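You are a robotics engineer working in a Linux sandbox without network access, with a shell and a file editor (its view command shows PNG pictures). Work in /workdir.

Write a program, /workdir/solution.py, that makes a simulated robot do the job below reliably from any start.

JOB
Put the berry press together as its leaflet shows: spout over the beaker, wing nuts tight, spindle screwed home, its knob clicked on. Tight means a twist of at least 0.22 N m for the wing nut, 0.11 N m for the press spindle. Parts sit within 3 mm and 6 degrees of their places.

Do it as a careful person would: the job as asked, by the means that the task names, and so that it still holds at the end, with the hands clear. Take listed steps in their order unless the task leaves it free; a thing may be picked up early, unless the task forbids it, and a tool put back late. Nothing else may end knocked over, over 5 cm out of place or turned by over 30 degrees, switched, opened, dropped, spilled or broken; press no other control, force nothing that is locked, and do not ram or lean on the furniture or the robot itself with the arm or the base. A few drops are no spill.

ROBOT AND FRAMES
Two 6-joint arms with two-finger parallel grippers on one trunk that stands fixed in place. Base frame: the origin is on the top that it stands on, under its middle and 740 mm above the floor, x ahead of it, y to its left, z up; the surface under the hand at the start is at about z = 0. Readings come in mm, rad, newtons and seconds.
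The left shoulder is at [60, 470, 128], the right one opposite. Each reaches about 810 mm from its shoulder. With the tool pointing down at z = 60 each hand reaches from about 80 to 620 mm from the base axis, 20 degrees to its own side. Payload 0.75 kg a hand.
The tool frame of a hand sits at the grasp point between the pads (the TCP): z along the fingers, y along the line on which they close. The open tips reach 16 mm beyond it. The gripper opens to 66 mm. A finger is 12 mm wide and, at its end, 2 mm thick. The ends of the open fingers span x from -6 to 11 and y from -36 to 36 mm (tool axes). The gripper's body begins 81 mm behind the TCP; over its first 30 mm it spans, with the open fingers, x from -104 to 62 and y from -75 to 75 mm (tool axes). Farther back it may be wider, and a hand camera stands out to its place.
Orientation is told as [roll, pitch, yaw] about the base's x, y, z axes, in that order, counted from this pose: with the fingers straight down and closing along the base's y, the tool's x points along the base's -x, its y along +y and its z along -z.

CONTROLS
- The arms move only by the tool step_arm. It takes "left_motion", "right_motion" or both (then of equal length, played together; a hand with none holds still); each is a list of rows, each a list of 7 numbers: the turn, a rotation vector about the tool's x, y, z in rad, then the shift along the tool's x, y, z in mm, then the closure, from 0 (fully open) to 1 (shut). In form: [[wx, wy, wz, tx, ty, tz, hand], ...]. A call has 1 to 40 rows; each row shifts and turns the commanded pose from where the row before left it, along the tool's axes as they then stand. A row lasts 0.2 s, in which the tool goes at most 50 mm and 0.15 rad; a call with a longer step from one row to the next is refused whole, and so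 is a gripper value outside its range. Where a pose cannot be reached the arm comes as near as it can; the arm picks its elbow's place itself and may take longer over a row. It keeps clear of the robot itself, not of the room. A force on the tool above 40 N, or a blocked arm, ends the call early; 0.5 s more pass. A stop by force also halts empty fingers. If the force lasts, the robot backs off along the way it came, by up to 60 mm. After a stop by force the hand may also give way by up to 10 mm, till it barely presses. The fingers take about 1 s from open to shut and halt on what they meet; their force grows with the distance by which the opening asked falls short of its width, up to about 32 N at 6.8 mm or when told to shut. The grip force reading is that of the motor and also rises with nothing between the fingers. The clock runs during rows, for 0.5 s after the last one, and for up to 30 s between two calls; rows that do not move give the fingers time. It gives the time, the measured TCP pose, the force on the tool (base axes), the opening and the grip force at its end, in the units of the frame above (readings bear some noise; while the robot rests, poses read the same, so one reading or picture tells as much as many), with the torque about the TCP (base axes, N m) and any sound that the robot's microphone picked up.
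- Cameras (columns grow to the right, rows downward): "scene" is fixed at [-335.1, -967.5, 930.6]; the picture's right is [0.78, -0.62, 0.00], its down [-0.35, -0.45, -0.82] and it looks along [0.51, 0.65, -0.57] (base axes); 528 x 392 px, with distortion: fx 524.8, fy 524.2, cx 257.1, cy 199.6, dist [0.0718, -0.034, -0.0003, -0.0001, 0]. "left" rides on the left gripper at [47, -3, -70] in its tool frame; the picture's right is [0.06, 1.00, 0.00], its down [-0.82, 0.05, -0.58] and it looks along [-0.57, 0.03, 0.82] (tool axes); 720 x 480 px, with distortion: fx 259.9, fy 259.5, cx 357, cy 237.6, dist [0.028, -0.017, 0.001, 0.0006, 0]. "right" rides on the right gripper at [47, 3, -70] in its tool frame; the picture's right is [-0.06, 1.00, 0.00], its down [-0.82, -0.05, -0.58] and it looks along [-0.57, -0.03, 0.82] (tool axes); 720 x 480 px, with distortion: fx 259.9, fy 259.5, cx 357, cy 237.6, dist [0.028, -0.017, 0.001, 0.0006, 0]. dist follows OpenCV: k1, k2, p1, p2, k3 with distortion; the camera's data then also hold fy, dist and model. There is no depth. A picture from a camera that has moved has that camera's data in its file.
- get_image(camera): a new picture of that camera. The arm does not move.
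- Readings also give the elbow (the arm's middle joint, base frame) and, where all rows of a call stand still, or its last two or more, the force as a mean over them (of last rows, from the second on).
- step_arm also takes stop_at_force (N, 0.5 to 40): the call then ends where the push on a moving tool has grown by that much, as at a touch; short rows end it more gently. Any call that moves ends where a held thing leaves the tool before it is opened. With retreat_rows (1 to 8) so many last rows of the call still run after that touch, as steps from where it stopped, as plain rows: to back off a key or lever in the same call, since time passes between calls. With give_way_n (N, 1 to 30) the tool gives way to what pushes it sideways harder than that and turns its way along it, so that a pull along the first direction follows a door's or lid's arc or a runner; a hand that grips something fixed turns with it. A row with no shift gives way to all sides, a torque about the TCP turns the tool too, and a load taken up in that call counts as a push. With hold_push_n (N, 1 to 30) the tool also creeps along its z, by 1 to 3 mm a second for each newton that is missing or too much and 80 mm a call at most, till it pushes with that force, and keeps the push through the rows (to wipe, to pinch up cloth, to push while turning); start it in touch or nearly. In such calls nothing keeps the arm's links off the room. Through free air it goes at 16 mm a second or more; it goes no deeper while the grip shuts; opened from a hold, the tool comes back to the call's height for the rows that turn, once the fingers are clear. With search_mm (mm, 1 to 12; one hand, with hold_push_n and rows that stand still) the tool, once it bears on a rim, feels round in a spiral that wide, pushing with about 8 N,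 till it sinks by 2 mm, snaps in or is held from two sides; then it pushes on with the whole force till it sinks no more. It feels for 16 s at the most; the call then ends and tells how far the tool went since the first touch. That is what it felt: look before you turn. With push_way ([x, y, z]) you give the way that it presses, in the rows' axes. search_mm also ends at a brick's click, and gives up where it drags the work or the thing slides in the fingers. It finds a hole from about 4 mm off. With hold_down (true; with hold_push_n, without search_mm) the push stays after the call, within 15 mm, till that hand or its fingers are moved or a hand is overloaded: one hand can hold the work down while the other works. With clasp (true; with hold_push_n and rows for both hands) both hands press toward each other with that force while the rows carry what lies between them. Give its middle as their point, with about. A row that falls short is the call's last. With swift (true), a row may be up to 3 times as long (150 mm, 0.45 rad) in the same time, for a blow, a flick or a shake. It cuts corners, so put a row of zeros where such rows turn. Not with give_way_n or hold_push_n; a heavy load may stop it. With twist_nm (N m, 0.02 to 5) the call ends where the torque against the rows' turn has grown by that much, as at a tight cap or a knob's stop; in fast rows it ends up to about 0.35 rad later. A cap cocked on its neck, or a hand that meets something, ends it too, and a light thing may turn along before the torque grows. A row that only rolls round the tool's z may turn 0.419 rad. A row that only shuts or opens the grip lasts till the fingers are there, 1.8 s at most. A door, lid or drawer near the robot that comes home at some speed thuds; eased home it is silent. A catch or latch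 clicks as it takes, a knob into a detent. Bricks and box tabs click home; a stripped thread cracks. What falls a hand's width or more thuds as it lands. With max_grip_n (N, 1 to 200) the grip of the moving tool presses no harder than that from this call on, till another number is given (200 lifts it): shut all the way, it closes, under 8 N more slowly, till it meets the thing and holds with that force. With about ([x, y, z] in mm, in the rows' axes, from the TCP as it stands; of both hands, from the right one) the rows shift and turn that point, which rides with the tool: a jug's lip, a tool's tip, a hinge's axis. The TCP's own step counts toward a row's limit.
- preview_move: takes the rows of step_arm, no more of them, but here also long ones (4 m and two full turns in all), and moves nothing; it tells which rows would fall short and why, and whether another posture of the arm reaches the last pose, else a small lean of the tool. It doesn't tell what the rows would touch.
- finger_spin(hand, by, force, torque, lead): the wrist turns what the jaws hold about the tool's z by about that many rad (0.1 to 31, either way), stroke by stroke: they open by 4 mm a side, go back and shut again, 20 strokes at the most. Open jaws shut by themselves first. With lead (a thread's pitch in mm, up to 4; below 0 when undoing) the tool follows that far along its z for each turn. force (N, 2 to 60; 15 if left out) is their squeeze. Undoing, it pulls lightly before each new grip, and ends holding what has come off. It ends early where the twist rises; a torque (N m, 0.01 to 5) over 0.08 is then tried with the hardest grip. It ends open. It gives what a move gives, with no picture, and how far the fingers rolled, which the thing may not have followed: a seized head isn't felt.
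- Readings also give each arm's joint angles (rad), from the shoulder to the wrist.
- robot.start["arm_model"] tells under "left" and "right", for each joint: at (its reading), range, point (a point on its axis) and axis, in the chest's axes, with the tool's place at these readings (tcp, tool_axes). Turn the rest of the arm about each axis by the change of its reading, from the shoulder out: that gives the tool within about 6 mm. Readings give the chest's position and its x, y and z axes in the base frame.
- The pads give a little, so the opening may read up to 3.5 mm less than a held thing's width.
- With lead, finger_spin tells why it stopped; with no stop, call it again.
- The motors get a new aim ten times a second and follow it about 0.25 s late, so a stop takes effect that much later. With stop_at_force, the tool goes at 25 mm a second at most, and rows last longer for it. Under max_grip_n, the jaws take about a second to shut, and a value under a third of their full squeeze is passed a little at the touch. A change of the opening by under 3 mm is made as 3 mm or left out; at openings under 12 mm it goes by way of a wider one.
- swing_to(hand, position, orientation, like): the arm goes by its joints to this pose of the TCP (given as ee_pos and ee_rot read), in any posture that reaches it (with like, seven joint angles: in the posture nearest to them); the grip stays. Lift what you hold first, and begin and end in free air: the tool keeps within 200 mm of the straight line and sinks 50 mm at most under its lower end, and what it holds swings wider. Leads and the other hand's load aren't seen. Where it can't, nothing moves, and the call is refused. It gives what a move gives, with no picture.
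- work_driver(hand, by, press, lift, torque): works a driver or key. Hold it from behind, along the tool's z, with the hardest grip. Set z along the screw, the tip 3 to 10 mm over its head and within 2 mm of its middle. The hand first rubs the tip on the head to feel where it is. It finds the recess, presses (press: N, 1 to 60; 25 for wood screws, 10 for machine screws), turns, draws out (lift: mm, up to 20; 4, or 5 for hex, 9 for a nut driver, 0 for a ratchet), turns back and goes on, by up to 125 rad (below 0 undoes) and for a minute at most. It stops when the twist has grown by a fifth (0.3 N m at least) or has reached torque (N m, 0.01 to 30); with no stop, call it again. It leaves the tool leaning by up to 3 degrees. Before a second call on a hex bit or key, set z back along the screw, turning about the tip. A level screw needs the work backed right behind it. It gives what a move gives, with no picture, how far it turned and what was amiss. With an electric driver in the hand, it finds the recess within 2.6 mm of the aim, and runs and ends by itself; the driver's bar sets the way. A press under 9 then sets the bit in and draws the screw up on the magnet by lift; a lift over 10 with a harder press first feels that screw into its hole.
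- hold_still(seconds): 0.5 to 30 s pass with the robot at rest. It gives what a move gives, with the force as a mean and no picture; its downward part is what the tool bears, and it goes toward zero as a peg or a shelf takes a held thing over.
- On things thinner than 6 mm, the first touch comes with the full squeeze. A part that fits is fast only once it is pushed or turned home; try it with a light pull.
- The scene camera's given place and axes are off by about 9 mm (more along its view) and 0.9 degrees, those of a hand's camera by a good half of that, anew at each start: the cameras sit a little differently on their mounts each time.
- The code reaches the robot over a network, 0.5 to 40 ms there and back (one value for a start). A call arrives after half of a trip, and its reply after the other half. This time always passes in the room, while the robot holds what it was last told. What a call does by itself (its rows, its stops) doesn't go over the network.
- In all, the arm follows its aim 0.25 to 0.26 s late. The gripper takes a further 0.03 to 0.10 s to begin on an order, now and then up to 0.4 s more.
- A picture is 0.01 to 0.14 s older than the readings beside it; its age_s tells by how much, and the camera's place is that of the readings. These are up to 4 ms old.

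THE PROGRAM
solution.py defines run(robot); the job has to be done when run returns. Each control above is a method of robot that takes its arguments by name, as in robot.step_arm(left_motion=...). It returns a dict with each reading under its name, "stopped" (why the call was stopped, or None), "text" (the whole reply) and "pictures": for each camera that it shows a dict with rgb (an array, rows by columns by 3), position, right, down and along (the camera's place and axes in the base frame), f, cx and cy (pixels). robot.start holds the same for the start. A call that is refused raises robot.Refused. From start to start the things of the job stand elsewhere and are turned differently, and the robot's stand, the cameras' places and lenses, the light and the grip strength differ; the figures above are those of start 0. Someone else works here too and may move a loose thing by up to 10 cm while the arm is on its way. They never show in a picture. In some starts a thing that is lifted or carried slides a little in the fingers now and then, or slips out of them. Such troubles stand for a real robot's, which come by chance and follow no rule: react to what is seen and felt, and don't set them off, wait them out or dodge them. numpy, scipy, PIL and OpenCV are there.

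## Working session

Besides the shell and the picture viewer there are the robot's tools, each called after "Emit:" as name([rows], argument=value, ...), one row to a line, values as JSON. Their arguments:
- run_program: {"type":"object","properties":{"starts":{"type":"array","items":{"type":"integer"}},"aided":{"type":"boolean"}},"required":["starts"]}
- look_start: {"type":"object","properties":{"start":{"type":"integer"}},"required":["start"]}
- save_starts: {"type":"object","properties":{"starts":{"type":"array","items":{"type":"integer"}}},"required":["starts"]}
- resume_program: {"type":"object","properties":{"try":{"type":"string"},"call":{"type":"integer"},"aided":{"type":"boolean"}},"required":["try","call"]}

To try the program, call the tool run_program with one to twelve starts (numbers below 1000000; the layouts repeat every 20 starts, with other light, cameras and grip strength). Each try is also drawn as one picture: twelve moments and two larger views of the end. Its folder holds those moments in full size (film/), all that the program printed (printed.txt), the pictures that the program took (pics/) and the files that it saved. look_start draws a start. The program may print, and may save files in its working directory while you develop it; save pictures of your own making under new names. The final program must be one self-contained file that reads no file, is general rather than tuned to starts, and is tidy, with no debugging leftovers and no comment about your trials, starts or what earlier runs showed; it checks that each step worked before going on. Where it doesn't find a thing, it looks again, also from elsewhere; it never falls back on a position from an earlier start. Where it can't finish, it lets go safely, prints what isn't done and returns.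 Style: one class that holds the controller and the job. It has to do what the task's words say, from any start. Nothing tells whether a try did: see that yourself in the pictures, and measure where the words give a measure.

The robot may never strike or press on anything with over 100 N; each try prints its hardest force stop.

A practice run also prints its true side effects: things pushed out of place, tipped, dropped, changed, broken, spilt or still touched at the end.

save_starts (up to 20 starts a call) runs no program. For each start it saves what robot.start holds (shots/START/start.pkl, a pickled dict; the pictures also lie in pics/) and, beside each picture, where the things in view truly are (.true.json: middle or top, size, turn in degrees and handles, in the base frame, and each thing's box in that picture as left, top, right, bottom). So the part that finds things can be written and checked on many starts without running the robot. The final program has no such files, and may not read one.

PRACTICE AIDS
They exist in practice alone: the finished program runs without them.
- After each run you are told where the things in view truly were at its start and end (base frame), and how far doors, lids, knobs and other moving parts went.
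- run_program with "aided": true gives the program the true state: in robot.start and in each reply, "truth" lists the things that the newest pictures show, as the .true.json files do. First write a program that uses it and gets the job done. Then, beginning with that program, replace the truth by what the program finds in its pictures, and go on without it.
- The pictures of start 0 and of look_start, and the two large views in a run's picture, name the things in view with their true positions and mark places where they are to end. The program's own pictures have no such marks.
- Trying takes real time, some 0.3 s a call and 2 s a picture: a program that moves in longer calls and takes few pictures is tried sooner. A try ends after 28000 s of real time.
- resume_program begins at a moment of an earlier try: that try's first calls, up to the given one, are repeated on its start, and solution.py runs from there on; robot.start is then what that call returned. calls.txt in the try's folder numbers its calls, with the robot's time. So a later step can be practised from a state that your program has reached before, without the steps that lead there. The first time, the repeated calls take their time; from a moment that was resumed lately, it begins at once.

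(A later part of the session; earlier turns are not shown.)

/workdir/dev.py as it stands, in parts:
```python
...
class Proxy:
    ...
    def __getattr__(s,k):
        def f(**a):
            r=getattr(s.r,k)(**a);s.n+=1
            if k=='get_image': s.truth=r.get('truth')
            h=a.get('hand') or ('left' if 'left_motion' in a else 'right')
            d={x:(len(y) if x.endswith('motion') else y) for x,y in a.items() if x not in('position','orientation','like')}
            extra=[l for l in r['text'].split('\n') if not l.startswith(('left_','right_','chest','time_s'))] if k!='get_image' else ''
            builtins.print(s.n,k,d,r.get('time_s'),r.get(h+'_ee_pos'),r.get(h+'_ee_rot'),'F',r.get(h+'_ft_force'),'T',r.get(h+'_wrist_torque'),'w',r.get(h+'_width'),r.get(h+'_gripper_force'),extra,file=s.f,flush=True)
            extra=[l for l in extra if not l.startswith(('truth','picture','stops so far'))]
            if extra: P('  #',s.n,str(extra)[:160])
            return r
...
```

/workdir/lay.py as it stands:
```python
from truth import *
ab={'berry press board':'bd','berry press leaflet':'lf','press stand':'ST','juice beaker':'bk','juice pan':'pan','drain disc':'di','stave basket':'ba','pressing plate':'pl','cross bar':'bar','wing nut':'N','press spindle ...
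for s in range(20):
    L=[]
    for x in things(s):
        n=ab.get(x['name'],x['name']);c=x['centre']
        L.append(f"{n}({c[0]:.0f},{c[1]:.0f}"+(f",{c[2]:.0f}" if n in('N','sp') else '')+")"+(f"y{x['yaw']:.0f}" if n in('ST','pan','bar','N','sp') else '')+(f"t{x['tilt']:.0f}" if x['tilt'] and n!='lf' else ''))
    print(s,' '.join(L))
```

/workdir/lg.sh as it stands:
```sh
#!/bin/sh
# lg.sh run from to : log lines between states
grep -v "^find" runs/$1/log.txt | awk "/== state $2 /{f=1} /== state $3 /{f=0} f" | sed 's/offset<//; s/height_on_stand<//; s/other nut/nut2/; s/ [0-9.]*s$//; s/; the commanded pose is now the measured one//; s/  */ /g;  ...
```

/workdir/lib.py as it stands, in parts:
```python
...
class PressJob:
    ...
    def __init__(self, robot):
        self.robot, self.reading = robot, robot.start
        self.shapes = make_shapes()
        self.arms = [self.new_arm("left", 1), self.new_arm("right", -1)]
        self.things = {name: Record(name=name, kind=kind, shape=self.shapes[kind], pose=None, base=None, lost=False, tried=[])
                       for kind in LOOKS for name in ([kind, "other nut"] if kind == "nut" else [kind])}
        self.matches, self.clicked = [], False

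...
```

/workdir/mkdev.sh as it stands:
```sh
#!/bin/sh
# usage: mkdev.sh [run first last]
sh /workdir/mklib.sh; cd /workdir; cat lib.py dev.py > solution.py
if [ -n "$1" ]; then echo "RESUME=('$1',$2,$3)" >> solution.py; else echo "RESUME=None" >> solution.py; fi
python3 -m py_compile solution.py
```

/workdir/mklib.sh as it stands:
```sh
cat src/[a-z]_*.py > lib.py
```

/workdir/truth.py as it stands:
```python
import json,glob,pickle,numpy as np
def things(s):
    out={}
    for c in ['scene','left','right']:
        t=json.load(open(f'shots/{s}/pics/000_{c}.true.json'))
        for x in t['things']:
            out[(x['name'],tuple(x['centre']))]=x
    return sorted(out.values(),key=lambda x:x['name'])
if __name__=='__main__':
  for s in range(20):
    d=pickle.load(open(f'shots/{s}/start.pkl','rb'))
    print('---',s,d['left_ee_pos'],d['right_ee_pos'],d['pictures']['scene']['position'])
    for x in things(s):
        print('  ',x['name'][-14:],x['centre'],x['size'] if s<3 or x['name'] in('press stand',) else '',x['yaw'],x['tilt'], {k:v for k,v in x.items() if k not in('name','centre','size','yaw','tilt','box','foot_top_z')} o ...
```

```bash
cd /workdir && timeout 560 python3 t30.py 2 8 14 16 ; python3 lay.py | cut -c1-260
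```

```text
2 66s [15s] bea l1.7/5/20s29 pan l0.6/5/6s37 dis l0.2/5/4s49 bas r0.0/0/1s64 pla r0.0/1/1s88 bar r0.1/5/1s70 nut r2.7/38/50s74 =>(446,-175,t0) r0.2/0/1 nut r2.9/41/50s94 =>(450,-265,t0) r0.3/10/11 spi l0.8/35/35s98 kno r0.2/11/10s62
8 91s [11s] bea l0.2/11/10s119 pan l0.2/5/5s68 dis l0.1/5/5s66 bas r0.4/20/20s57 pla r0.7/25/25s61 bar r0.7/25/30s52 nut r4.9/52/40s91 =>(381,-242,t0) r2.1/40/40 nut r3.3/31/60s66 =>(450,-190,t0) r0.4/15/15 spi l3.3/24/10s288 =>(303,301,t80) l1.0/35/45 kno r0.9/35/35s49
14 80s [9s] bea l0.4/2/20s44 pan l2.9/40/40s51 dis r0.5/5/5s38 bas r0.0/5/5s59 pla r0.0/5/5s80 bar r0.1/6/5s59 nut r3.2/41/50s104 =>(444,-295,t0) r0.6/20/20 nut r2.9/30/60s91 =>(444,-295,t0) r0.2/0/0 spi l3.6/21/10s213 =>(245,236,t80) l1.2/30/50 kno r0.3/15/15s60
16 90s [22s] bea l0.2/13/10s155 pan l0.4/5/5s82 dis l1.7/32/35s68 bas r1.4/20/20s23 pla r1.5/29/30s42 bar r1.6/35/35s32 nut r5.7/42/45s155 =>(457,-114,t0) r3.1/50/50 nut r3.4/54/40s85 =>(461,-234,t0) r0.5/20/20 spi l2.7/2/80s80 kno l0.4/8/15s48
0 bd(347,-73) lf(614,246) bar(325,-308)y-90 di(256,135) bk(240,273) pan(407,122)y-90 sp(349,249,21)y-83t80 ST(342,-73)y-90 pl(479,-420) bl(441,239) kn(232,-306) ba(422,-258) N(505,-19,11)y-161t72 N(205,-89,17)y126t90
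1 bd(332,-14) lf(610,280) bar(319,-250)y-88 di(209,161) bk(259,326) pan(385,183)y-88 sp(415,301,58)y-88 ST(327,-14)y-88 pl(454,-325) bl(415,301) kn(238,-346) ba(414,-196) N(200,-145,17)y97t90 N(204,-239,17)y118t90
2 lf(607,225) bar(322,-381)y-88t5 di(194,101) bk(172,334)t16 pan(381,171)y-88 sp(327,328,19)y107t71 ST(235,-65)y2t1 pl(454,-312) bl(412,289) kn(198,-357) ba(409,-208) N(272,-242,17)y84t90 N(274,-321,17)y84t90
3 bd(280,26) lf(559,336) bar(257,-209)y-90 di(148,197) bk(208,386)t22 pan(341,221)y-90 sp(302,333,21)y157t80 ST(275,26)y-90 pl(440,-309)t13 bl(376,338) kn(159,-266) ba(354,-159) N(139,-69,17)y104t90 N(184,-210,17)y8t90
4 lf(615,274) bar(318,-255)y-90 di(181,327)t12 bk(298,338)t24 pan(400,175)y-90 sp(377,280,21)y61t80 ST(335,-20)y-90 pl(409,-379)t15 bl(435,292) kn(185,-366)t17 ba(473,-213) N(183,-257,9)y60t90 N(259,-315,17)y4t90
5 bd(340,80) lf(610,380) bar(318,-155)y-90 di(214,337) bk(229,444)t17 pan(393,283)y-84 sp(353,379,21)y131t80 ST(335,80)y-90 pl(412,-251) bl(435,392) kn(178,-260)t14 ba(448,-106) N(179,174,11)y125 N(230,-186,17)y-167t90
6 bd(327,61) lf(595,412) bar(344,-236)y-82 di(244,222) bk(235,398) pan(384,256)y-89 sp(185,221,19)y117t98 ST(322,60)y-89 pl(434,-235) bl(417,374) kn(205,-259) ba(440,-119) N(193,-169,17)y-105t90 N(252,-194,17)y-159t90
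7 bd(288,22) lf(562,357) bar(261,-213)y-91 di(149,193) bk(300,353) pan(353,215)y-91 sp(390,332,58)y-91 ST(283,22)y-91 pl(414,-285) bl(390,332) kn(182,-276) ba(359,-165) N(145,-68,17)y-171t90 N(411,14,17)y-92t90
8 bd(331,35) lf(608,368) bar(337,-324)y98t5 di(235,226) bk(294,396)t20 pan(388,231)y-89 sp(379,368,20)y84t75 ST(326,35)y-89 pl(302,-138) bl(421,349) kn(196,-275) ba(410,-148) N(393,-277,17)y-94t90 N(210,-180,17)y-54t90
9 bd(316,-1) lf(615,267) bar(276,-234)y-94 di(187,201) bk(280,328) pan(391,189)y-94 sp(188,301,19)y172t71 ST(308,-6)y84 pl(453,-342)t12 bl(435,303) kn(363,-351) ba(393,-218) N(219,-242,17)y0t90 N(470,-117,9)y96t132
10 bd(342,-88) lf(619,269) bar(308,-414)y-86 di(256,101) bk(248,246) pan(400,107)y-90 sp(202,174,21)y-155t80 ST(337,-88)y-90 pl(413,-398) bl(435,224) kn(191,-388)t19 ba(419,-273) N(197,-151,17)y98t90 N(202,-313,17)y93t90
11 bd(333,141) lf(610,430) bar(306,-94)y-91 di(214,314) bk(265,419) pan(398,334)y-91 sp(372,466,21)y117t78 ST(328,141)y-91 pl(432,-205) bl(435,451) kn(197,-200) ba(404,-46) N(168,174,11)y89 N(468,39,17)y80t90
12 bd(333,80) lf(618,370) bar(318,-156)y-88 di(243,267) bk(235,364) pan(387,276)y-88 sp(324,420,21)y140t80 ST(328,79)y-88 pl(493,101)t14 bl(419,394) kn(180,-182)t15 ba(413,-103) N(252,-103,17)y-145t90 N(205,1,17)y84t90
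13 bd(329,34) bar(303,-290)y113 di(185,215) bk(260,378) pan(389,229)y-90 sp(395,489,13)y141t80 ST(262,37)y87 pl(423,-255) bl(424,345) kn(197,-291) ba(465,-144) N(468,42,17)y-86t90 N(340,-113,17)y-117t90
14 lf(620,222) bar(291,-346)y-91 di(215,80) bk(182,183)t19 pan(403,109)y-91 sp(389,257,19)y87t71 ST(335,-85)y-91 pl(466,-420) bl(440,225) kn(222,-425) ba(399,-276) N(359,-384,17)y25t90 N(200,-331,17)y147t90
15 bd(340,80) lf(615,373) bar(298,-165)y-89 di(248,249) bk(198,410) pan(400,275)y-90 sp(357,393,21)y43t80 ST(335,80)y-90 pl(506,-264)t11 bl(435,392) kn(181,-128)t15 ba(415,-105) N(180,120,11)y-144t117 N(206,-225,17)y177t90
16 bd(339,77) lf(611,367) bar(309,-212)y-73 di(501,35)t11 bk(176,168)t22 pan(341,273)y105 sp(476,159,21)y81t78 ST(334,77)y-88 pl(494,-236) bl(424,392) kn(182,-94)t14 ba(436,-103) N(225,-159,17)y15t90 N(200,-235,17)y-83t90
17 bd(333,27) lf(605,312) bar(308,-208)y-91 di(208,195) bk(179,309)t25 pan(396,221)y-91 sp(472,321,24)y83t89 ST(328,27)y-91 pl(434,-333)t15 bl(432,338) kn(199,-317) ba(406,-159) N(184,-215,17)y-171t90 N(255,-241,17)y-112t90
18 bd(280,-35) lf(560,280) bar(270,-345)y-88 di(136,148) bk(173,299) pan(332,163)y-88 sp(298,277,21)y-104t80 ST(275,-35)y-88 pl(427,-335) bl(362,281) kn(246,-192) ba(363,-216) N(324,-300,17)y65t90 N(152,-149,17)y-76t90
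19 bd(281,-23) lf(564,269) bar(149,-252)y145 di(137,163) bk(205,303) pan(336,173)y-89 sp(430,13,15)y-168t90 ST(276,-24)y-89 pl(404,-324) bl(368,291) kn(194,-380)t19 ba(361,-206) N(143,-110,17)y111t90 N(315,-295,17)y63t90
```

```bash
cd /workdir && sh mkdev.sh && rm -rf src_027 && cp -r src src_027
```

```text
(no output)
```

Emit:
run_program(starts=[42,40,47,31], aided=true)

```text
start 42: the program ran to its end; ended at 1301 s after 535 calls; force stops 0; side effects: none; picture: runs/027_start42/film.png
truly, at the start (base frame, mm): press stand middle [235.0, -65.0, 107.0], turned 2.0 degrees; juice beaker middle [172.0, 334.0, 26.0], turned 138.0 degrees; juice pan middle [381.0, 171.0, 20.0], turned -88.0 degrees; drain disc middle [194.0, 101.0, 21.0], turned 104.0 degrees; stave basket middle [409.0, -208.0, 44.0], turned -88.0 degrees; pressing plate middle [454.0, -312.0, 40.0], turned 107.0 degrees; cross bar middle [322.0, -381.0, 20.0], turned -88.0 degrees; wing nut middle [272.0, -242.0, 17.0], turned 84.0 degrees; wing nut middle [274.0, -321.0, 17.0], turned 84.0 degrees; press spindle middle [327.0, 328.0, 19.0], turned 107.0 degrees; spindle knob middle [198.0, -357.0, 21.0], turned -146.0 degrees; spindle block middle [412.0, 289.0, 24.0], turned -88.0 degrees; berry press leaflet middle [607.0, 225.0, 133.0], turned -91.0 degrees
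truly, at the end (base frame, mm): press stand middle [234.0, -65.0, 107.0], turned 2.0 degrees; juice beaker middle [239.0, -131.0, 39.0], turned -49.0 degrees; juice pan middle [234.0, -49.0, 80.0], turned 2.0 degrees; drain disc middle [233.0, -34.0, 85.0], turned 42.0 degrees; stave basket middle [233.0, -35.0, 108.0], turned -106.0 degrees; pressing plate middle [232.0, -35.0, 128.0], turned 112.0 degrees; cross bar middle [231.0, -36.0, 183.0], turned -177.0 degrees; wing nut middle [146.0, -39.0, 199.0], turned -143.0 degrees; wing nut middle [316.0, -32.0, 203.0], turned -142.0 degrees; press spindle middle [230.0, -36.0, 207.0], turned 107.0 degrees; spindle knob middle [229.0, -36.0, 249.0], turned 122.0 degrees; spindle block middle [412.0, 289.0, 24.0], turned -88.0 degrees
The nut needs another try: the right arm was stopped: it fell short of its aim
The nut needs another try: the right arm was stopped: it fell short of its aim

start 40: the program ran to its end; ended at 1429 s after 566 calls; force stops 0; side effects: none; picture: runs/027_start40/film.png
truly, at the start (base frame, mm): press stand middle [342.0, -73.0, 109.0], turned -90.0 degrees; juice beaker middle [240.0, 273.0, 30.0], turned 68.0 degrees; juice pan middle [407.0, 122.0, 20.0], turned -90.0 degrees; drain disc middle [255.0, 135.0, 21.0], turned -25.0 degrees; stave basket middle [422.0, -258.0, 44.0], turned -90.0 degrees; pressing plate middle [479.0, -420.0, 40.0], turned 85.0 degrees; cross bar middle [326.0, -308.0, 20.0], turned -90.0 degrees; wing nut middle [505.0, -19.0, 11.0], turned -161.0 degrees; wing nut middle [205.0, -89.0, 17.0], turned 126.0 degrees; press spindle middle [349.0, 249.0, 21.0], turned -83.0 degrees; spindle knob middle [233.0, -306.0,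 21.0], turned -122.0 degrees; spindle block middle [441.0, 239.0, 24.0], turned -90.0 degrees; berry press board middle [347.0, -73.0, 5.0], turned -90.0 degrees
truly, at the end (base frame, mm): press stand middle [342.0, -73.0, 109.0], turned -90.0 degrees; juice beaker middle [277.0, -73.0, 41.0], turned 105.0 degrees; juice pan middle [357.0, -74.0, 82.0], turned -91.0 degrees; drain disc middle [372.0, -73.0, 87.0], turned -122.0 degrees; stave basket middle [372.0, -73.0, 110.0], turned 50.0 degrees; pressing plate middle [372.0, -71.0, 130.0], turned 119.0 degrees; cross bar middle [372.0, -73.0, 185.0], turned -90.0 degrees; wing nut middle [372.0, -158.0, 203.0], turned -152.0 degrees; wing nut middle [372.0, 12.0, 203.0], turned 41.0 degrees; press spindle middle [372.0, -73.0, 208.0], turned -120.0 degrees; spindle knob middle [372.0, -73.0, 251.0], turned -18.0 degrees; spindle block middle [441.0, 239.0, 24.0], turned -90.0 degrees
The spindle needs another try: the spindle is not where it was

start 47: the program ran to its end; ended at 1267 s after 536 calls; force stops 0; side effects: none; picture: runs/027_start47/film.png
truly, at the start (base frame, mm): press stand middle [283.0, 22.0, 109.0], turned -91.0 degrees; juice beaker middle [300.0, 353.0, 30.0], turned 37.0 degrees; juice pan middle [353.0, 215.0, 20.0], turned -91.0 degrees; drain disc middle [149.0, 193.0, 21.0], turned -118.0 degrees; stave basket middle [359.0, -165.0, 44.0], turned -91.0 degrees; pressing plate middle [414.0, -285.0, 40.0], turned 119.0 degrees; cross bar middle [261.0, -213.0, 20.0], turned -91.0 degrees; wing nut middle [145.0, -68.0, 17.0], turned -171.0 degrees; wing nut middle [411.0, 14.0, 17.0], turned -92.0 degrees; press spindle middle [390.0, 332.0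, 58.0], turned -91.0 degrees; spindle knob middle [182.0, -276.0, 21.0], turned -91.0 degrees; berry press board middle [288.0, 22.0, 5.0], turned -91.0 degrees; spindle block middle [390.0, 332.0, 24.0], turned -91.0 degrees; berry press leaflet middle [562.0, 357.0, 133.0], turned -89.0 degrees
truly, at the end (base frame, mm): press stand middle [284.0, 22.0, 109.0], turned -91.0 degrees; juice beaker middle [218.0, 24.0, 41.0], turned 81.0 degrees; juice pan middle [299.0, 20.0, 82.0], turned -91.0 degrees; drain disc middle [314.0, 20.0, 87.0], turned -95.0 degrees; stave basket middle [314.0, 22.0, 110.0], turned -140.0 degrees; pressing plate middle [314.0, 23.0, 130.0], turned 119.0 degrees; cross bar middle [313.0, 21.0, 185.0], turned -91.0 degrees; wing nut middle [315.0, 106.0, 203.0], turned 29.0 degrees; wing nut middle [312.0, -64.0, 203.0], turned 102.0 degrees; press spindle middle [313.0, 21.0, 209.0], turned -124.0 degrees; spindle knob middle [313.0, 21.0, 251.0], turned 166.0 degrees; spindle block middle [390.0, 332.0, 24.0], turned -91.0 degrees; berry press leaflet middle [562.0, 357.0, 133.0], turned -89.0 degrees

start 31: the program ran to its end; ended at 1357 s after 566 calls; force stops 0; side effects: none; picture: runs/027_start31/film.png
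truly, at the start (base frame, mm): press stand middle [328.0, 141.0, 109.0], turned -91.0 degrees; juice beaker middle [266.0, 419.0, 30.0], turned 9.0 degrees; juice pan middle [398.0, 334.0, 20.0], turned -91.0 degrees; drain disc middle [214.0, 313.0, 21.0], turned -19.0 degrees; stave basket middle [404.0, -46.0, 44.0], turned -91.0 degrees; pressing plate middle [432.0, -205.0, 40.0], turned -123.0 degrees; cross bar middle [306.0, -94.0, 20.0], turned -91.0 degrees; wing nut middle [168.0, 174.0, 11.0], turned 89.0 degrees; wing nut middle [468.0, 39.0, 17.0], turned 80.0 degrees; press spindle middle [373.0, 466.0, 21.0], turned 117.0 degrees; spindle knob middle [197.0, -200.0, 21.0], turned -174.0 degrees; berry press board middle [333.0, 141.0, 5.0], turned -91.0 degrees; spindle block middle [435.0, 450.0, 24.0], turned -91.0 degrees; berry press leaflet middle [610.0, 430.0, 133.0], turned -90.0 degrees
truly, at the end (base frame, mm): press stand middle [328.0, 141.0, 109.0], turned -91.0 degrees; juice beaker middle [262.0, 143.0, 41.0], turned 25.0 degrees; juice pan middle [343.0, 141.0, 82.0], turned -91.0 degrees; drain disc middle [358.0, 141.0, 87.0], turned -30.0 degrees; stave basket middle [360.0, 140.0, 110.0], turned -76.0 degrees; pressing plate middle [361.0, 140.0, 130.0], turned -100.0 degrees; cross bar middle [359.0, 139.0, 185.0], turned -91.0 degrees; wing nut middle [360.0, 225.0, 203.0], turned -74.0 degrees; wing nut middle [356.0, 55.0, 203.0], turned -52.0 degrees; spindle knob middle [359.0, 139.0, 251.0], turned -128.0 degrees; spindle block middle [435.0, 451.0, 24.0], turned -91.0 degrees; berry press leaflet middle [610.0, 430.0, 133.0], turned -90.0 degrees; berry press board middle [333.0, 141.0, 5.0], turned -91.0 degrees
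The bar needs another try: the left arm was stopped: stopped in row 7 (left hand): the held thing left the tool; the commanded pose is now the measured one
The nut needs another try: the left arm was stopped: it fell short of its aim
```

```bash
cd /workdir && for s in 42 40 47 31; do echo "=== $s"; grep -n -B6 -A4 '^!!' runs/027_start$s/log.txt | sed 's/offset<//; s/height_on_stand<//; s/other nut/nut2/; s/ [0-9.]*s$//; s/; the commanded pose is now the measured one//; s/  */ /g; s/\[ /[/g' | cut -c1-200; tail -1 runs/027_start$s/log.txt; done
```

```text
=== 42
305- roll 0 76->80/80 w 23.6 tw 0.03 err [0.1 0.5 -2.1]
306- # 285 ["right joints allow a turn about the tool's z of: [1.571, -4.363]"]
307- roll 0 80->82/84 w 24.3 tw 0.35 err [0.1 0.5 -2.1]
308- # 286 ["right joints allow a turn about the tool's z of: [1.571, -4.538]"]
309- roll 0 82->85/88 w 25.1 tw 0.49 err [0. 0.1 -2.7]
310- # 287 ["right hand out of reach, approached as far as the arm can: row 1 (row 1: the arm can't take that pose from this posture; short by 0.0 mm and 0.052 rad)", "rig
311:!! The nut needs another try: the right arm was stopped: it fell short of its aim
312- # 289 ["right joints allow a turn about the tool's z of: [1.571, -4.363]"]
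313- # 290 ["right joints allow a turn about the tool's z of: [1.571, -4.363]"]
314- # 291 ["right joints allow a turn about the tool's z of: [4.363, -1.571]"]
315- # 292 ["right joints allow a turn about the tool's z of: [5.236, -0.698]"]
--
437- roll 0 59->63/63 w 23.9 tw 0.03 err [0.1 0.3 1.2]
438- # 394 ["right joints allow a turn about the tool's z of: [1.92, -4.189]"]
439- roll 0 63->65/67 w 24.1 tw 0.38 err [0.1 0.3 1.2]
440- # 395 ["right joints allow a turn about the tool's z of: [1.745, -4.189]"]
441- roll 0 65->68/71 w 24.1 tw 0.50 err [0.1 0.3 1.2]
442- # 396 ["right hand out of reach, approached as far as the arm can: row 1 (row 1: the arm can't take that pose from this posture; short by 0.0 mm and 0.052 rad)", "rig
443:!! The nut needs another try: the right arm was stopped: it fell short of its aim
444- # 398 ["right joints allow a turn about the tool's z of: [1.92, -4.189]"]
445- # 399 ["right joints allow a turn about the tool's z of: [1.92, -4.189]"]
446- # 400 ["right joints allow a turn about the tool's z of: [2.443, -3.665]"]
447-401 t987 r tighten_nut nut2 sc 0.56/107 w54.1 off [-0.1 0.1 -5.9] tilt 0.8 yaw 44 | st 0.57/153 err [0.3 0.4 0.8] tilt 1
real 2478
=== 40
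480-== state 8 spindle call 438 real 2198
481-plan left cost 1.19 w 29 pick lean 35 place lean 45 halfway False
482- # 439 ["left joints allow a turn about the tool's z of: [3.142, -2.793]"]
483- # 440 ["right joints allow a turn about the tool's z of: [2.793, -3.142]"]
484- # 441 ["left joints allow a turn about the tool's z of: [4.363, -1.745]"]
485-442 t1105 l take spindle sc 0.10/144 w44.7 at [351.7 251. 15.9] tilt 83.3 err [-19.3 3. -6.1] tilt 80
486:!! The spindle needs another try: the spindle is not where it was
487- # 443 ["left joints allow a turn about the tool's z of: [4.363, -1.745]"]
488- # 444 ["left joints allow a turn about the tool's z of: [4.014, -1.92]"]
489- # 446 ["left joints allow a turn about the tool's z of: [3.142, -2.967]"]
490- # 448 ["left joints allow a turn about the tool's z of: [1.571, -4.363]"]
real 2851
=== 47
real 2517
=== 31
208- # 200 ["left joints allow a turn about the tool's z of: [2.443, -3.491]"]
209-201 t442 l take bar sc 0.68/223 w45.6 at [308.3 -94.9 20.3] tilt 0.3 err [2.3 -0.9 0.3] tilt 0
210- # 202 ["left joints allow a turn about the tool's z of: [2.443, -3.491]"]
211- # 203 ["left joints allow a turn about the tool's z of: [2.443, -3.491]"]
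212- # 204 ["left joints allow a turn about the tool's z of: [2.443, -3.491]"]
213- # 205 ["left joints allow a turn about the tool's z of: [2.443, -3.491]", 'stopped in row 7 (left hand): the held thing left the tool; the commanded pose is now the m
214:!! The bar needs another try: the left arm was stopped: stopped in row 7 (left hand): the held thing left the tool
215- # 207 ["left joints allow a turn about the tool's z of: [2.443, -3.491]"]
216- # 208 ["right joints allow a turn about the tool's z of: [2.793, -3.142]"]
217- # 209 ["left joints allow a turn about the tool's z of: [3.142, -2.793]"]
218- # 210 ["right joints allow a turn about the tool's z of: [2.618, -3.316]"]
--
345- roll 0 67->71/71 w 23.8 tw -0.01 err [-0. 0. -0.6]
346- # 323 ["left joints allow a turn about the tool's z of: [1.745, -4.363]"]
347- roll 0 71->73/75 w 24.6 tw 0.28 err [-0. 0. -0.6]
348- # 324 ["left joints allow a turn about the tool's z of: [1.571, -4.363]"]
349- roll 0 73->76/79 w 24.6 tw 0.53 err [-0.5 -0.6 -0.6]
350- # 325 ["left hand out of reach, approached as far as the arm can: row 1 (row 1: the arm can't take that pose from this posture; short by 0.0 mm and 0.052 rad)", "left
351:!! The nut needs another try: the left arm was stopped: it fell short of its aim
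352- # 327 ["left joints allow a turn about the tool's z of: [1.745, -4.363]"]
353- # 328 ["left joints allow a turn about the tool's z of: [1.745, -4.363]"]
354- # 329 ["left joints allow a turn about the tool's z of: [5.411, -0.698]"]
355- # 330 ["left joints allow a turn about the tool's z of: [5.411, -0.524]"]
real 2543
```

View /workdir/runs/027_start31/film.png

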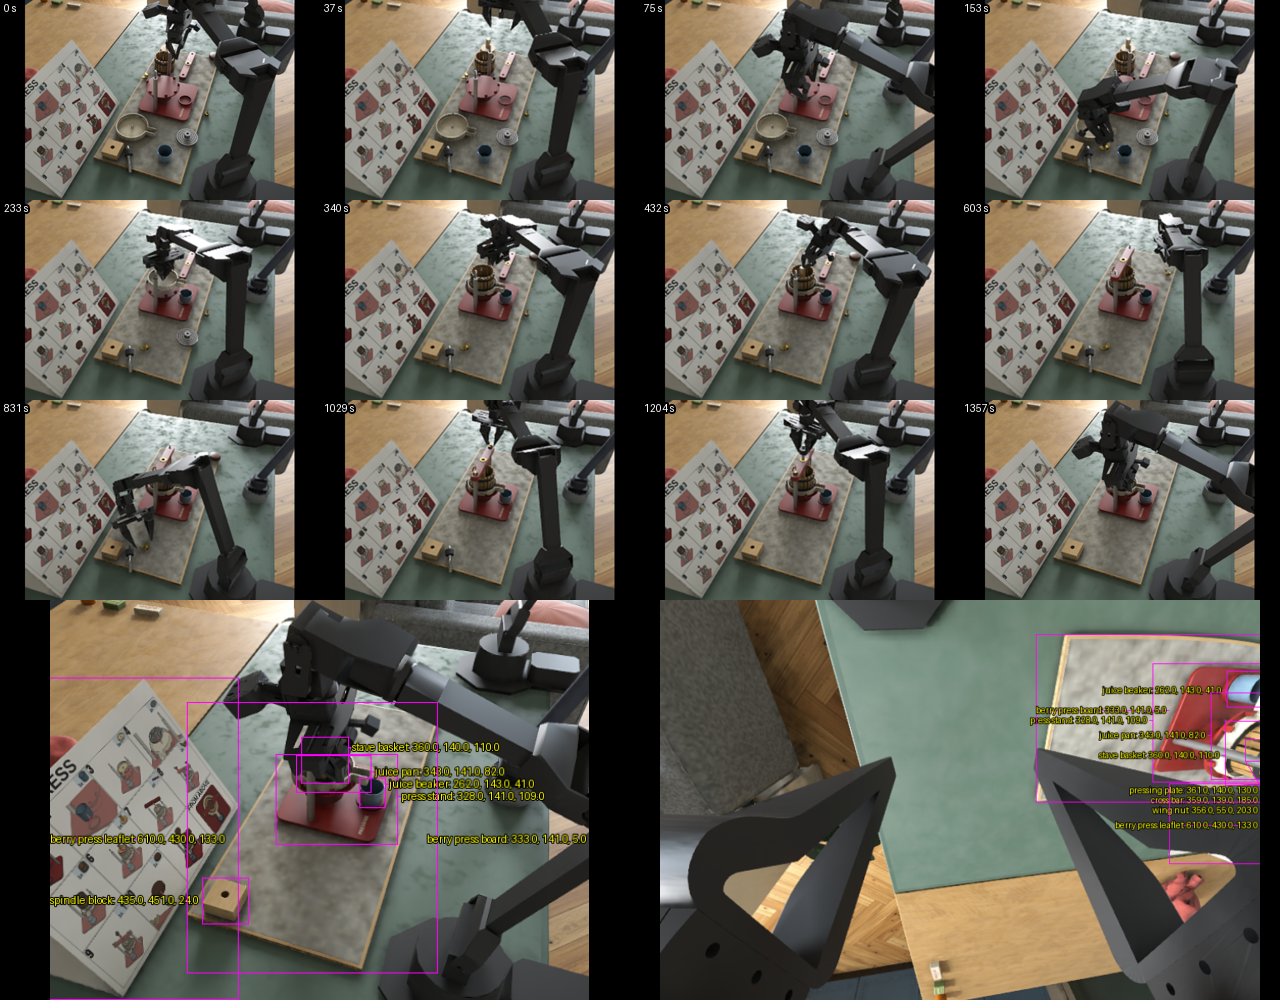

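```bash
cd /workdir && awk '$1>=321 && $1<=332' runs/027_start31/replies.txt | cut -c1-700; echo; awk '$1>=283 && $1<=292' runs/027_start42/replies.txt | cut -c1-520; grep -c "out of reach" runs/027*/replies.txt; grep -h "out of reach" runs/027*/replies.txt | cut -c1-60,200-480
```

```text
321 step_arm {'left_motion': 3} 765.0 [360.4, 226.0, 216.2] [-0.002, 0.0, -1.829] F [1.5, -1.7, 0.9] T [0.03, -0.05, -0.02] w 23.8 0.0 ["left joints allow a turn about the tool's z of: [1.92, -4.189]"]
322 step_arm {'left_motion': 3} 766.1 [360.0, 225.6, 216.1] [-0.004, -0.004, -1.892] F [0.7, -1.5, 1.1] T [0.01, -0.03, -0.01] w 23.8 0.7 ["left joints allow a turn about the tool's z of: [1.745, -4.189]"]
323 step_arm {'left_motion': 3} 767.2 [360.0, 225.5, 216.1] [-0.002, -0.003, -1.934] F [1.9, -2.7, 3.8] T [0.11, 0.17, 0.28] w 24.6 2.5 ["left joints allow a turn about the tool's z of: [1.745, -4.363]"]
324 step_arm {'left_motion': 3} 768.3 [359.9, 225.5, 216.1] [-0.004, -0.007, -1.986] F [1.9, -3.8, 1.6] T [0.2, 0.12, 0.53] w 24.6 2.6 ["left joints allow a turn about the tool's z of: [1.571, -4.363]"]
325 step_arm {'left_motion': 12, 'max_grip_n': 200} 770.3 [359.9, 225.5, 216.1] [-0.003, -0.007, -1.981] F [1.3, -0.2, 0.6] T [0.12, 0.08, 0.01] w 53.8 0.1 ["left hand out of reach, approached as far as the arm can: row 1 (row 1: the arm can't take that pose from this posture; short by 0.0 mm and 0.052 rad)", "left joints allow a turn about the tool's z of: [1.745, -4.363]"]
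326 swing_to {'hand': 'left'} 771.0 [359.9, 225.5, 216.1] [-0.003, -0.007, -1.984] F [-0.2, -0.6, -0.1] T [0.01, -0.05, -0.02] w 53.8 0.0 []
327 step_arm {'left_motion': 8} 775.8 [360.1, 227.1, 260.2] [-0.003, -0.003, -1.984] F [-4.9, 2.8, -3.2] T [-0.05, -0.13, 0.02] w 53.8 0.1 ["left joints allow a turn about the tool's z of: [1.745, -4.363]"]
328 step_arm {'left_motion': 2, 'max_grip_n': 200} 778.0 [360.3, 226.9, 260.4] [-0.002, -0.003, -1.984] F [-3.6, 2.3, -3.7] T [0.0, -0.12, 0.01] w 53.8 0.0 ["left joints allow a turn about the tool's z of: [1.745, -4.363]"]
329 step_arm {'left_motion': 40} 787.6 [362.1, 228.2, 244.0] [0.002, -0.002, 1.674] F [3.4, -2.5, 1.2] T [-0.08, -0.06, -0.03] w 53.8 0.1 ["left joints allow a turn about the tool's z of: [5.411, -0.698]"]
330 step_arm {'left_motion': 3} 788.7 [361.8, 228.1, 244.0] [0.002, -0.002, 1.696] F [1.2, -1.6, -0.7] T [-0.13, -0.1, 0.02] w 53.8 0.0 ["left joints allow a turn about the tool's z of: [5.411, -0.524]"]
331 get_image {'camera': 'left'} None None None F None T None w None None 
332 step_arm {'left_motion': 6} 791.0 [360.6, 228.7, 217.5] [0.007, -0.009, 1.595] F [2.9, -2.5, 1.9] T [0.14, 0.08, 0.03] w 53.8 0.1 ["left joints allow a turn about the tool's z of: [5.236, -0.698]"]

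283 swing_to {'hand': 'right'} 680.3 [152.5, -44.0, 215.7] [-0.017, -0.002, 0.073] F [0.6, 4.3, 2.8] T [-0.13, 0.03, -0.02] w 23.6 0.0 []
284 step_arm {'right_motion': 3} 681.5 [152.4, -43.9, 214.1] [-0.017, -0.002, 0.007] F [0.5, 5.0, 2.3] T [-0.17, 0.02, 0.03] w 23.6 0.5 ["right joints allow a turn about the tool's z of: [1.571, -4.363]"]
285 step_arm {'right_motion': 3} 682.6 [152.5, -43.9, 214.1] [-0.017, -0.003, -0.037] F [0.8, 0.7, -0.1] T [0.06, 0.04, 0.35] w 24.3 3.1 ["right joints allow a turn about the tool's z of: [1.571, -4.363]"]
286 step_arm {'right_motion': 3} 683.7 [152.5, -44.0, 214.1] [-0.017, -0.005, -0.082] F [1.6, 3.7, 2.0] T [-0.07, 0.03, 0.49] w 25.1 5.0 ["right joints allow a turn about the tool's z of: [1.571, -4.538]"]
287 step_arm {'right_motion': 12, 'max_grip_n': 200} 685.3 [152.6, -43.6, 213.6] [-0.014, -0.005, -0.077] F [1.2, 3.9, 3.0] T [-0.11, 0.06, 0.03] w 54.0 0.0 ["right hand out of reach, approached as far as the arm can: row 1 (row 1: the arm can't take that pose from this posture; short by 0.0 mm and 0.052 rad)", "right joints allow a turn about the tool's z of: [1.571, -4.363]"]
288 swing_to {'hand': 'right'} 686.0 [152.5, -43.3, 213.5] [-0.012, -0.005, -0.078] F [0.8, 2.8, 1.4] T [-0.14, 0.05, -0.01] w 54.0 0.0 []
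289 step_arm {'right_motion': 8} 693.0 [151.5, -43.4, 257.9] [-0.011, -0.002, -0.078] F [-0.5, -5.5, -3.4] T [0.11, -0.04, -0.03] w 54.0 0.0 ["right joints allow a turn about the tool's z of: [1.571, -4.363]"]
290 step_arm {'right_motion': 2, 'max_grip_n': 200} 693.9 [151.5, -43.3, 258.0] [-0.011, -0.002, -0.078] F [-1.9, -5.0, -4.2] T [0.1, -0.1, 0.01] w 54.0 0.1 ["right joints allow a turn about the tool's z of: [1.571, -4.363]"]
291 step_arm {'right_motion': 40} 704.1 [118.8, -188.4, 398.9] [-0.011, 0.0, 2.792] F [0.7, 4.7, 4.3] T [-0.03, 0.02, 0.02] w 54.0 0.1 ["right joints allow a turn about the tool's z of: [4.363, -1.571]"]
292 step_arm {'right_motion': 24} 709.4 [145.3, -44.9, 245.1] [0.012, -0.01, -2.676] F [-0.2, -1.2, 1.6] T [-0.1, 0.04, 0.04] w 54.0 0.1 ["right joints allow a turn about the tool's z of: [5.236, -0.698]"]
runs/027_start31/replies.txt:1
runs/027_start40/replies.txt:0
runs/027_start42/replies.txt:2
runs/027_start47/replies.txt:0
325 step_arm {'left_motion': 12, 'max_grip_n': 200} 770.3 [3 as the arm can: row 1 (row 1: the arm can't take that pose from this posture; short by 0.0 mm and 0.052 rad)", "left joints allow a turn about the tool's z of: [1.745, -4.363]"]
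287 step_arm {'right_motion': 12, 'max_grip_n': 200} 685.3 [ar as the arm can: row 1 (row 1: the arm can't take that pose from this posture; short by 0.0 mm and 0.052 rad)", "right joints allow a turn about the tool's z of: [1.571, -4.363]"]
396 step_arm {'right_motion': 4, 'max_grip_n': 200} 974.9 [3far as the arm can: row 1 (row 1: the arm can't take that pose from this posture; short by 0.0 mm and 0.052 rad)", "right joints allow a turn about the tool's z of: [1.92, -4.189]"]
```

```bash
cd /workdir && sed -i 's/^grep -v "^find" runs\/$1\/log.txt/grep -v "^find\\|# [0-9]* \\[\\"[a-z]* joints allow[^\\"]*\\"\\]$" runs\/$1\/log.txt/' lg.sh && cat lg.sh && python3 - <<'E'
s=open('dev.py').read()
s=s.replace("extra=[l for l in extra if not l.startswith(('truth','picture','stops so far'))]","extra=[l for l in extra if not l.startswith(('truth','picture','stops so far')) and 'joints allow' not in l]")
open('dev.py','w').write(s)
E
cat ed1.py; grep "^find" runs/027_start4*/log.txt runs/027_start31/log.txt | awk '{printf "%s %s %s; ", $2,$3,$4} END{print ""}' | cut -c1-2500; sh lg.sh 027_start40 0 6 150
```

```text
#!/bin/sh
# lg.sh run from to : log lines between states
grep -v "^find\|# [0-9]* \[\"[a-z]* joints allow[^\"]*\"\]$" runs/$1/log.txt | awk "/== state $2 /{f=1} /== state $3 /{f=0} f" | sed 's/offset<//; s/height_on_stand<//; s/other nut/nut2/; s/ [0-9.]*s$//; s/; the commanded pose is now the measured one//; s/  */ /g; s/\[ /[/g' | cut -c1-${4:-170}
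def sub(file,*pairs):
    p='/workdir/src/'+file.removesuffix('.py')+'.py';s=open(p).read()
    for a,b in zip(pairs[::2],pairs[1::2]):
        assert s.count(a)==1,(file,s.count(a),a[:70]);s=s.replace(a,b)
    open(p,'w').write(s)
def method(file,name,text):
    """Replaces a whole method (or removes it with text='')."""
    import re
    p='/workdir/src/'+file.removesuffix('.py')+'.py';s=open(p).read()
    m=re.search(r'^    def %s\(.*?(?=^    def |^    # ---|^\S|\Z)'%name,s,re.S|re.M);assert m,name
    tail=m.group(0)[len(m.group(0).rstrip('\n')):]
    s=s[:m.start()]+(text.strip('\n')+tail if text else '')+s[m.end():];open(p,'w').write(s)
board 0.58 24s; leaflet 0.64 20s; stand 0.57 32s; bar 0.71 19s; basket 0.63 7s; beaker 0.64 4s; block 0.66 8s; disc 0.64 7s; pan 0.48 26s; plate 0.63 7s; knob 0.55 6s; nut 0.56 27s; other nut 0.57; spindle 0.36 118s; spindle 0.41 60s; other nut 0.63; spindle 0.38 35s; board 0.47 25s; leaflet 0.61 19s; stand 0.51 34s; bar 0.67 17s; basket 0.62 6s; beaker 0.65 4s; block 0.64 9s; disc 0.69 7s; pan 0.55 26s; plate 0.59 6s; knob 0.57 5s; nut 0.63 17s; other nut 0.64; spindle 0.47 38s; board 0.57 23s; leaflet 0.60 18s; stand 0.56 30s; bar 0.68 19s; basket 0.58 8s; beaker 0.70 4s; block 0.62 10s; disc 0.71 6s; pan 0.66 21s; plate 0.54 5s; knob 0.53 4s; nut 0.57 30s; other nut 0.57; spindle 0.59 2s; board 0.58 25s; leaflet 0.62 18s; stand 0.57 29s; bar 0.68 20s; basket 0.66 7s; beaker 0.60 3s; block 0.67 9s; disc 0.73 6s; pan 0.62 28s; plate 0.63 6s; knob 0.48 6s; nut 0.60 26s; other nut 0.60; spindle 0.49 57s; bar 0.70 0s; 
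== state 0 beaker call 88 real 804
plan left cost 0.41 w 50 pick lean 20 place lean 20 halfway False
92 t264 l take beaker sc 0.57/212 w66.0 at [240.9 274.4 30.5] tilt 0.4 err [0.9 1.4 0.5] tilt 0
94 t266 l take beaker sc 0.57/245 w66.0 at [240.7 274.4 30.9] tilt 0.3 err [0.7 1.4 0.9] tilt 0
98 t273 l track beaker sc 0.48/248 w48.4 at [240.9 277.1 69.8] tilt 1.4 err [0.9 1.1 1.8] tilt 2 slid 2.3mm 2.3deg
100 t279 l track beaker sc 0.55/246 w48.4 off [0.5 1. 20.5] tilt 0.2 yaw 137 | st 0.48/553 err [0.3 0.1 0.6] tilt 0 slid 2.3mm 2.7deg
102 t281 l track beaker sc 0.53/246 w48.4 off [1.3 -0.7 12.1] tilt 0.2 yaw 136 | st 0.46/590 err [0.3 -0.6 0.2] tilt 0 slid 2.4mm 2.4deg
104 t282 l track beaker sc 0.51/246 w48.4 off [-0.5 0.2 10.3] tilt 0.1 yaw 136 | st 0.44/592 err [-0.5 -0.7 0.4] tilt 0 slid 2.4mm 2.4deg
106 t285 l track beaker sc 0.54/249 w48.4 off [0.4 2.3 5.9] tilt 4.0 yaw 132 | st 0.46/616 err [0.1 -0. 1. ] tilt 5 slid 3.6mm 6.3deg
108 t291 l track beaker sc 0.56/241 w47.8 off [0.4 2.2 4.8] tilt 9.8 yaw 135 | st 0.47/625 err [-0.6 -0.3 0.6] tilt 10 slid 6.3mm 14.7deg
111 t295 l track beaker sc 0.57/243 w47.7 off [0.4 -0.5 16.9] tilt 0.3 yaw 138 | st 0.53/597 err [-0.6 -0.6 0.1] tilt 1 slid 6.3mm 15.4deg
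113 t297 l track beaker sc 0.57/245 w47.7 off [0.3 0.3 10.4] tilt 0.3 yaw 137 | st 0.53/624 err [-0.6 -0.7 0.5] tilt 1 slid 6.3mm 15.1deg
115 t299 l track beaker sc 0.53/245 w47.7 off [-0.4 0.2 0.2] tilt 0.2 yaw 139 | st 0.48/656 err [-0.4 -0.7 0.4] tilt 0 slid 6.3mm 15.2deg
117 t301 l track beaker sc 0.56/243 w47.7 off [-0. 0.3 0.1] tilt 0.7 yaw 137 | st 0.48/656 err [-0.1 -0.5 0.2] tilt 0 slid 6.4mm 14.0deg
120 t306 l sits beaker sc 0.62/221 w59.7 off [0.1 0.2 0.1] tilt 0.9 yaw 135 | st 0.50/674 err [0. -0.5 0.3] tilt 0
121 t306 l sits beaker sc 0.60/220 w59.7 off [0.1 0.8 -0.3] tilt 0.1 yaw 134 | st 0.52/673 err [0. -0.1 -0.1] tilt 0
== state 1 pan call 121 real 902
plan left cost 3.15 w 7.8 pick lean 40 place lean 40 halfway False
124 t319 l take pan sc 0.49/515 w23.7 at [405.8 122.9 19.6] tilt 0.2 err [-1.2 0.9 -0.4] tilt 0
126 t321 l take pan sc 0.46/491 w23.7 at [405.2 122.6 19.7] tilt 0.1 err [-1.8 0.6 -0.3] tilt 0
130 t327 l track pan sc 0.42/470 w7.2 at [405.8 123.7 58.2] tilt 0.2 err [-1.2 0.7 0.2] tilt 0 slid 0.6mm 0.3deg
134 t351 l track pan sc 0.47/470 w7.2 off [0.7 2.4 22.9] tilt 0.2 yaw -0 | st 0.50/210 err [0.7 0.4 0.1] tilt 0 slid 0.6mm 0.2deg
136 t353 l track pan sc 0.46/470 w7.2 off [0.5 -0.1 17.9] tilt 0.3 yaw 0 | st 0.47/214 err [0.6 -0.1 0.1] tilt 0 slid 0.6mm 0.2deg
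138 t355 l track pan sc 0.44/471 w7.2 off [1. 0.1 6.1] tilt 0.4 yaw -0 | st 0.44/229 err [0.1 0.1 0.2] tilt 1 slid 0.7mm 0.5deg
140 t357 l track pan sc 0.46/464 w7.2 off [1.5 0.1 -0.2] tilt 0.2 yaw -0 | st 0.40/267 err [0.8 0.1 -0. ] tilt 0 slid 0.8mm 0.8deg
143 t363 l sits pan sc 0.53/498 w18.1 off [1.4 0.4 -0.6] tilt 0.2 yaw 0 | st 0.47/406 err [0.7 0.5 -0.3] tilt 0
144 t363 l sits pan sc 0.54/500 w18.1 off [1.4 0.5 -0.5] tilt 0.1 yaw 0 | st 0.48/403 err [0.7 0.5 -0.3] tilt 0
== state 2 disc call 144 real 978
plan right cost 1.17 w 22 pick lean 25 place lean 25 halfway False
148 t385 r take disc sc 0.76/566 w37.8 at [260. 133.8 20.3] tilt 0.2 err [4. -1.2 -0.7] tilt 0
150 t387 r take disc sc 0.73/631 w37.8 at [259.7 133.9 20.1] tilt 0.5 err [3.7 -1.1 -0.9] tilt 0
154 t393 r track disc sc 0.67/521 w21.3 at [255.7 136.1 58. ] tilt 0.5 err [3.7 -0.9 -1. ] tilt 0 slid 0.8mm 0.4deg
157 t410 r track disc sc 0.71/524 w21.3 off [1.3 0.2 31.8] tilt 0.7 yaw -0 | st 0.59/402 err [0.7 0.3 0.3] tilt 0 slid 1.0mm 0.7deg
159 t412 r track disc sc 0.69/523 w21.3 off [-0.7 -1.1 19.7] tilt 0.3 yaw 0 | st 0.54/388 err [-0.3 0. 0.2] tilt 0 slid 1.0mm 0.5deg
161 t414 r track disc sc 0.71/523 w21.3 off [-0.5 -0.9 20.2] tilt 0.1 yaw -0 | st 0.57/387 err [0.1 0.2 0.8] tilt 0 slid 1.0mm 0.6deg
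163 t416 r track disc sc 0.68/524 w21.3 off [-0. 0.6 22.6] tilt 0.1 yaw 0 | st 0.56/385 err [0.5 -0.3 0.2] tilt 0 slid 1.0mm 0.8deg
165 t419 r track disc sc 0.74/521 w21.3 off [0.1 0. 8.8] tilt 0.4 yaw -0 | st 0.56/353 err [-0.3 0.1 0.3] tilt 1 slid 1.0mm 0.5deg
167 t421 r track disc sc 0.72/517 w21.3 off [-0.1 -0.3 -0.2] tilt 0.2 yaw -0 | st 0.54/310 err [-0.3 -0.5 0.4] tilt 0 slid 0.8mm 0.5deg
170 t426 r sits disc sc 0.77/567 w32.2 off [-0. -0.3 -0.4] tilt 0.2 yaw -0 | st 0.57/465 err [-0.5 -0.6 0.2] tilt 0
171 t426 r sits disc sc 0.78/566 w32.2 off [-0. -0.3 -0.4] tilt 0.0 yaw -0 | st 0.57/465 err [-0.5 -0.7 0.2] tilt 0
== state 3 basket call 171 real 1062
plan right cost 0.05 w 5.4 pick lean 0 place lean 0 halfway False
175 t442 r take basket sc 0.51/458 w21.3 at [423.1 -258.5 46.6] tilt 0.9 err [1.1 -0.5 2.6] tilt 0
177 t444 r take basket sc 0.43/503 w21.3 at [423.1 -260.1 45.3] tilt 0.6 err [1.1 -2.1 1.3] tilt 0
182 t452 r track basket sc 0.48/462 w6.1 at [420.8 -258.9 84.4] tilt 1.0 err [0.8 -0.9 2.4] tilt 1 slid 2.1mm 2.5deg
185 t466 r track basket sc 0.51/466 w6.1 off [0.9 -2. 36.9] tilt 0.3 yaw -134 | st 0.60/246 err [-0.2 0. 0.7] tilt 0 slid 2.3mm 0.9deg
187 t468 r track basket sc 0.48/465 w6.1 off [-0.5 -1.3 10.3] tilt 0.3 yaw -133 | st 0.61/238 err [0.5 -0.2 1.1] tilt 0 slid 2.3mm 2.1deg
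189 t470 r track basket sc 0.46/466 w6.1 off [0.3 -0.1 10.2] tilt 0.2 yaw -133 | st 0.60/237 err [0.4 -0.1 0.9] tilt 0 slid 2.3mm 2.5deg
191 t473 r track basket sc 0.45/499 w6.0 off [0.9 -0.2 5.3] tilt 4.3 yaw -136 | st 0.62/210 err [0.6 0. 0.9] tilt 4 slid 4.3mm 5.5deg
193 t479 r track basket sc 0.45/449 w5.9 off [-0. -1.3 0.7] tilt 0.5 yaw -134 | st 0.62/230 err [0.5 -0. 0.4] tilt 1 slid 4.0mm 4.8deg
195 t481 r track basket sc 0.44/448 w5.9 off [0.1 -0.4 0.2] tilt 0.2 yaw -134 | st 0.62/224 err [0.4 -0.5 1. ] tilt 0 slid 3.9mm 5.0deg
198 t486 r sits basket sc 0.54/444 w15.9 off [-1. 0.3 -0.1] tilt 1.4 yaw -135 | st 0.61/269 err [-0. -0.1 0.6] tilt 0
199 t486 r sits basket sc 0.55/463 w15.9 off [-0.2 -0.2 0. ] tilt 0.0 yaw -134 | st 0.63/269 err [0. -0.2 0.8] tilt 0
== state 4 plate call 199 real 1156
plan right cost 0.03 w 23.6 pick lean 5 place lean 5 halfway False
202 t499 r take plate sc 0.66/227 w39.9 at [478.2 -421.4 41.6] tilt 0.4 err [-0.8 -1.4 1.6] tilt 0
204 t501 r take plate sc 0.59/273 w39.9 at [478.2 -421.2 41.5] tilt 0.9 err [-0.8 -1.2 1.5] tilt 0
208 t507 r track plate sc 0.59/253 w22.8 at [479.8 -421.3 80.9] tilt 1.9 err [-0.2 -1.3 0.9] tilt 0 slid 0.2mm 2.1deg
210 t515 r track plate sc 0.59/252 w22.8 off [0.6 -2.2 59.8] tilt 0.2 yaw 120 | st 0.55/412 err [-0.5 0.7 0.4] tilt 1 slid 0.4mm 1.3deg
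212 t517 r track plate sc 0.60/254 w22.8 off [0.4 -1. 49.2] tilt 0.4 yaw 120 | st 0.56/366 err [-0.7 1.1 -0.3] tilt 1 slid 0.2mm 1.2deg
214 t519 r track plate sc 0.61/252 w22.8 off [0.7 0.6 50. ] tilt 0.2 yaw 121 | st 0.55/348 err [-0.1 0.4 -0.5] tilt 2 slid 0.2mm 1.4deg
216 t522 r track plate sc 0.58/261 w22.8 off [-0.4 -0. 40.6] tilt 0.3 yaw 119 | st 0.59/311 err [-0.2 0.7 0.1] tilt 2 slid 0.4mm 1.7deg
218 t524 r track plate sc 0.60/261 w22.8 off [-0.6 -0.8 32.3] tilt 0.4 yaw 120 | st 0.60/301 err [0.3 -0.1 0.8] tilt 2 slid 1.0mm 1.1deg
220 t528 r track plate sc 0.47/193 w22.6 off [-1.5 0.1 0.6] tilt 1.2 yaw 120 | st 0.65/221 err [1.2 -0.4 1.1] tilt 0 slid 2.5mm 0.3deg
223 t534 r sits plate sc 0.49/185 w33.5 off [-1. -0.1 0.2] tilt 1.3 yaw 120 | st 0.58/372 err [0.6 0.4 0.7] tilt 0
224 t534 r sits plate sc 0.50/191 w33.5 off [-1.4 0. 0.5] tilt 0.0 yaw 120 | st 0.57/371 err [0.9 0.1 1. ] tilt 0
== state 5 bar call 224 real 1226
plan right cost 0.19 w 29.6 pick lean 10 place lean 10 halfway False
227 t544 r take bar sc 0.75/232 w45.6 at [325.9 -308.1 20.8] tilt 0.5 err [-0.1 -0.1 0.8] tilt 0
229 t546 r take bar sc 0.72/242 w45.6 at [326.2 -308.7 21.6] tilt 0.5 err [0.2 -0.7 1.6] tilt 0
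233 t551 r track bar sc 0.69/237 w29.8 at [325.2 -308.1 59.1] tilt 1.3 err [0.2 -0.1 2.1] tilt 0 slid 0.5mm 0.8deg
235 t560 r track bar sc 0.69/236 w29.8 off [1.8 -2. 46.2] tilt 0.7 yaw 180 | st 0.62/142 err [-0.4 0. 0.7] tilt 1 slid 0.6mm 0.7deg
237 t563 r track bar sc 0.69/236 w29.8 off [-0.9 -0.4 36.6] tilt 0.5 yaw 180 | st 0.61/137 err [0. 0.6 1.1] tilt 1 slid 0.6mm 0.8deg
239 t565 r track bar sc 0.68/236 w29.8 off [-0.4 -0.3 24.9] tilt 0.3 yaw -180 | st 0.64/144 err [-0.5 0.7 0.4] tilt 1 slid 0.6mm 0.8deg
241 t567 r track bar sc 0.69/236 w29.8 off [-0.6 -0. 17.6] tilt 0.2 yaw -180 | st 0.65/145 err [-0.6 -0. 1.1] tilt 1 slid 0.6mm 0.9deg
243 t570 r track bar sc 0.68/230 w29.8 off [-0.6 0.4 1. ] tilt 0.3 yaw -180 | st 0.64/164 err [-0.5 0.3 0.5] tilt 2 slid 0.6mm 0.8deg
246 t575 r sits bar sc 0.73/219 w39.8 off [-0. 0.4 0.7] tilt 0.2 yaw -180 | st 0.64/198 err [0.1 0.4 1.2] tilt 0
247 t575 r sits bar sc 0.72/219 w39.8 off [-0.1 0.5 0.5] tilt 0.0 yaw -180 | st 0.66/198 err [0. 0.4 1. ] tilt 0
```

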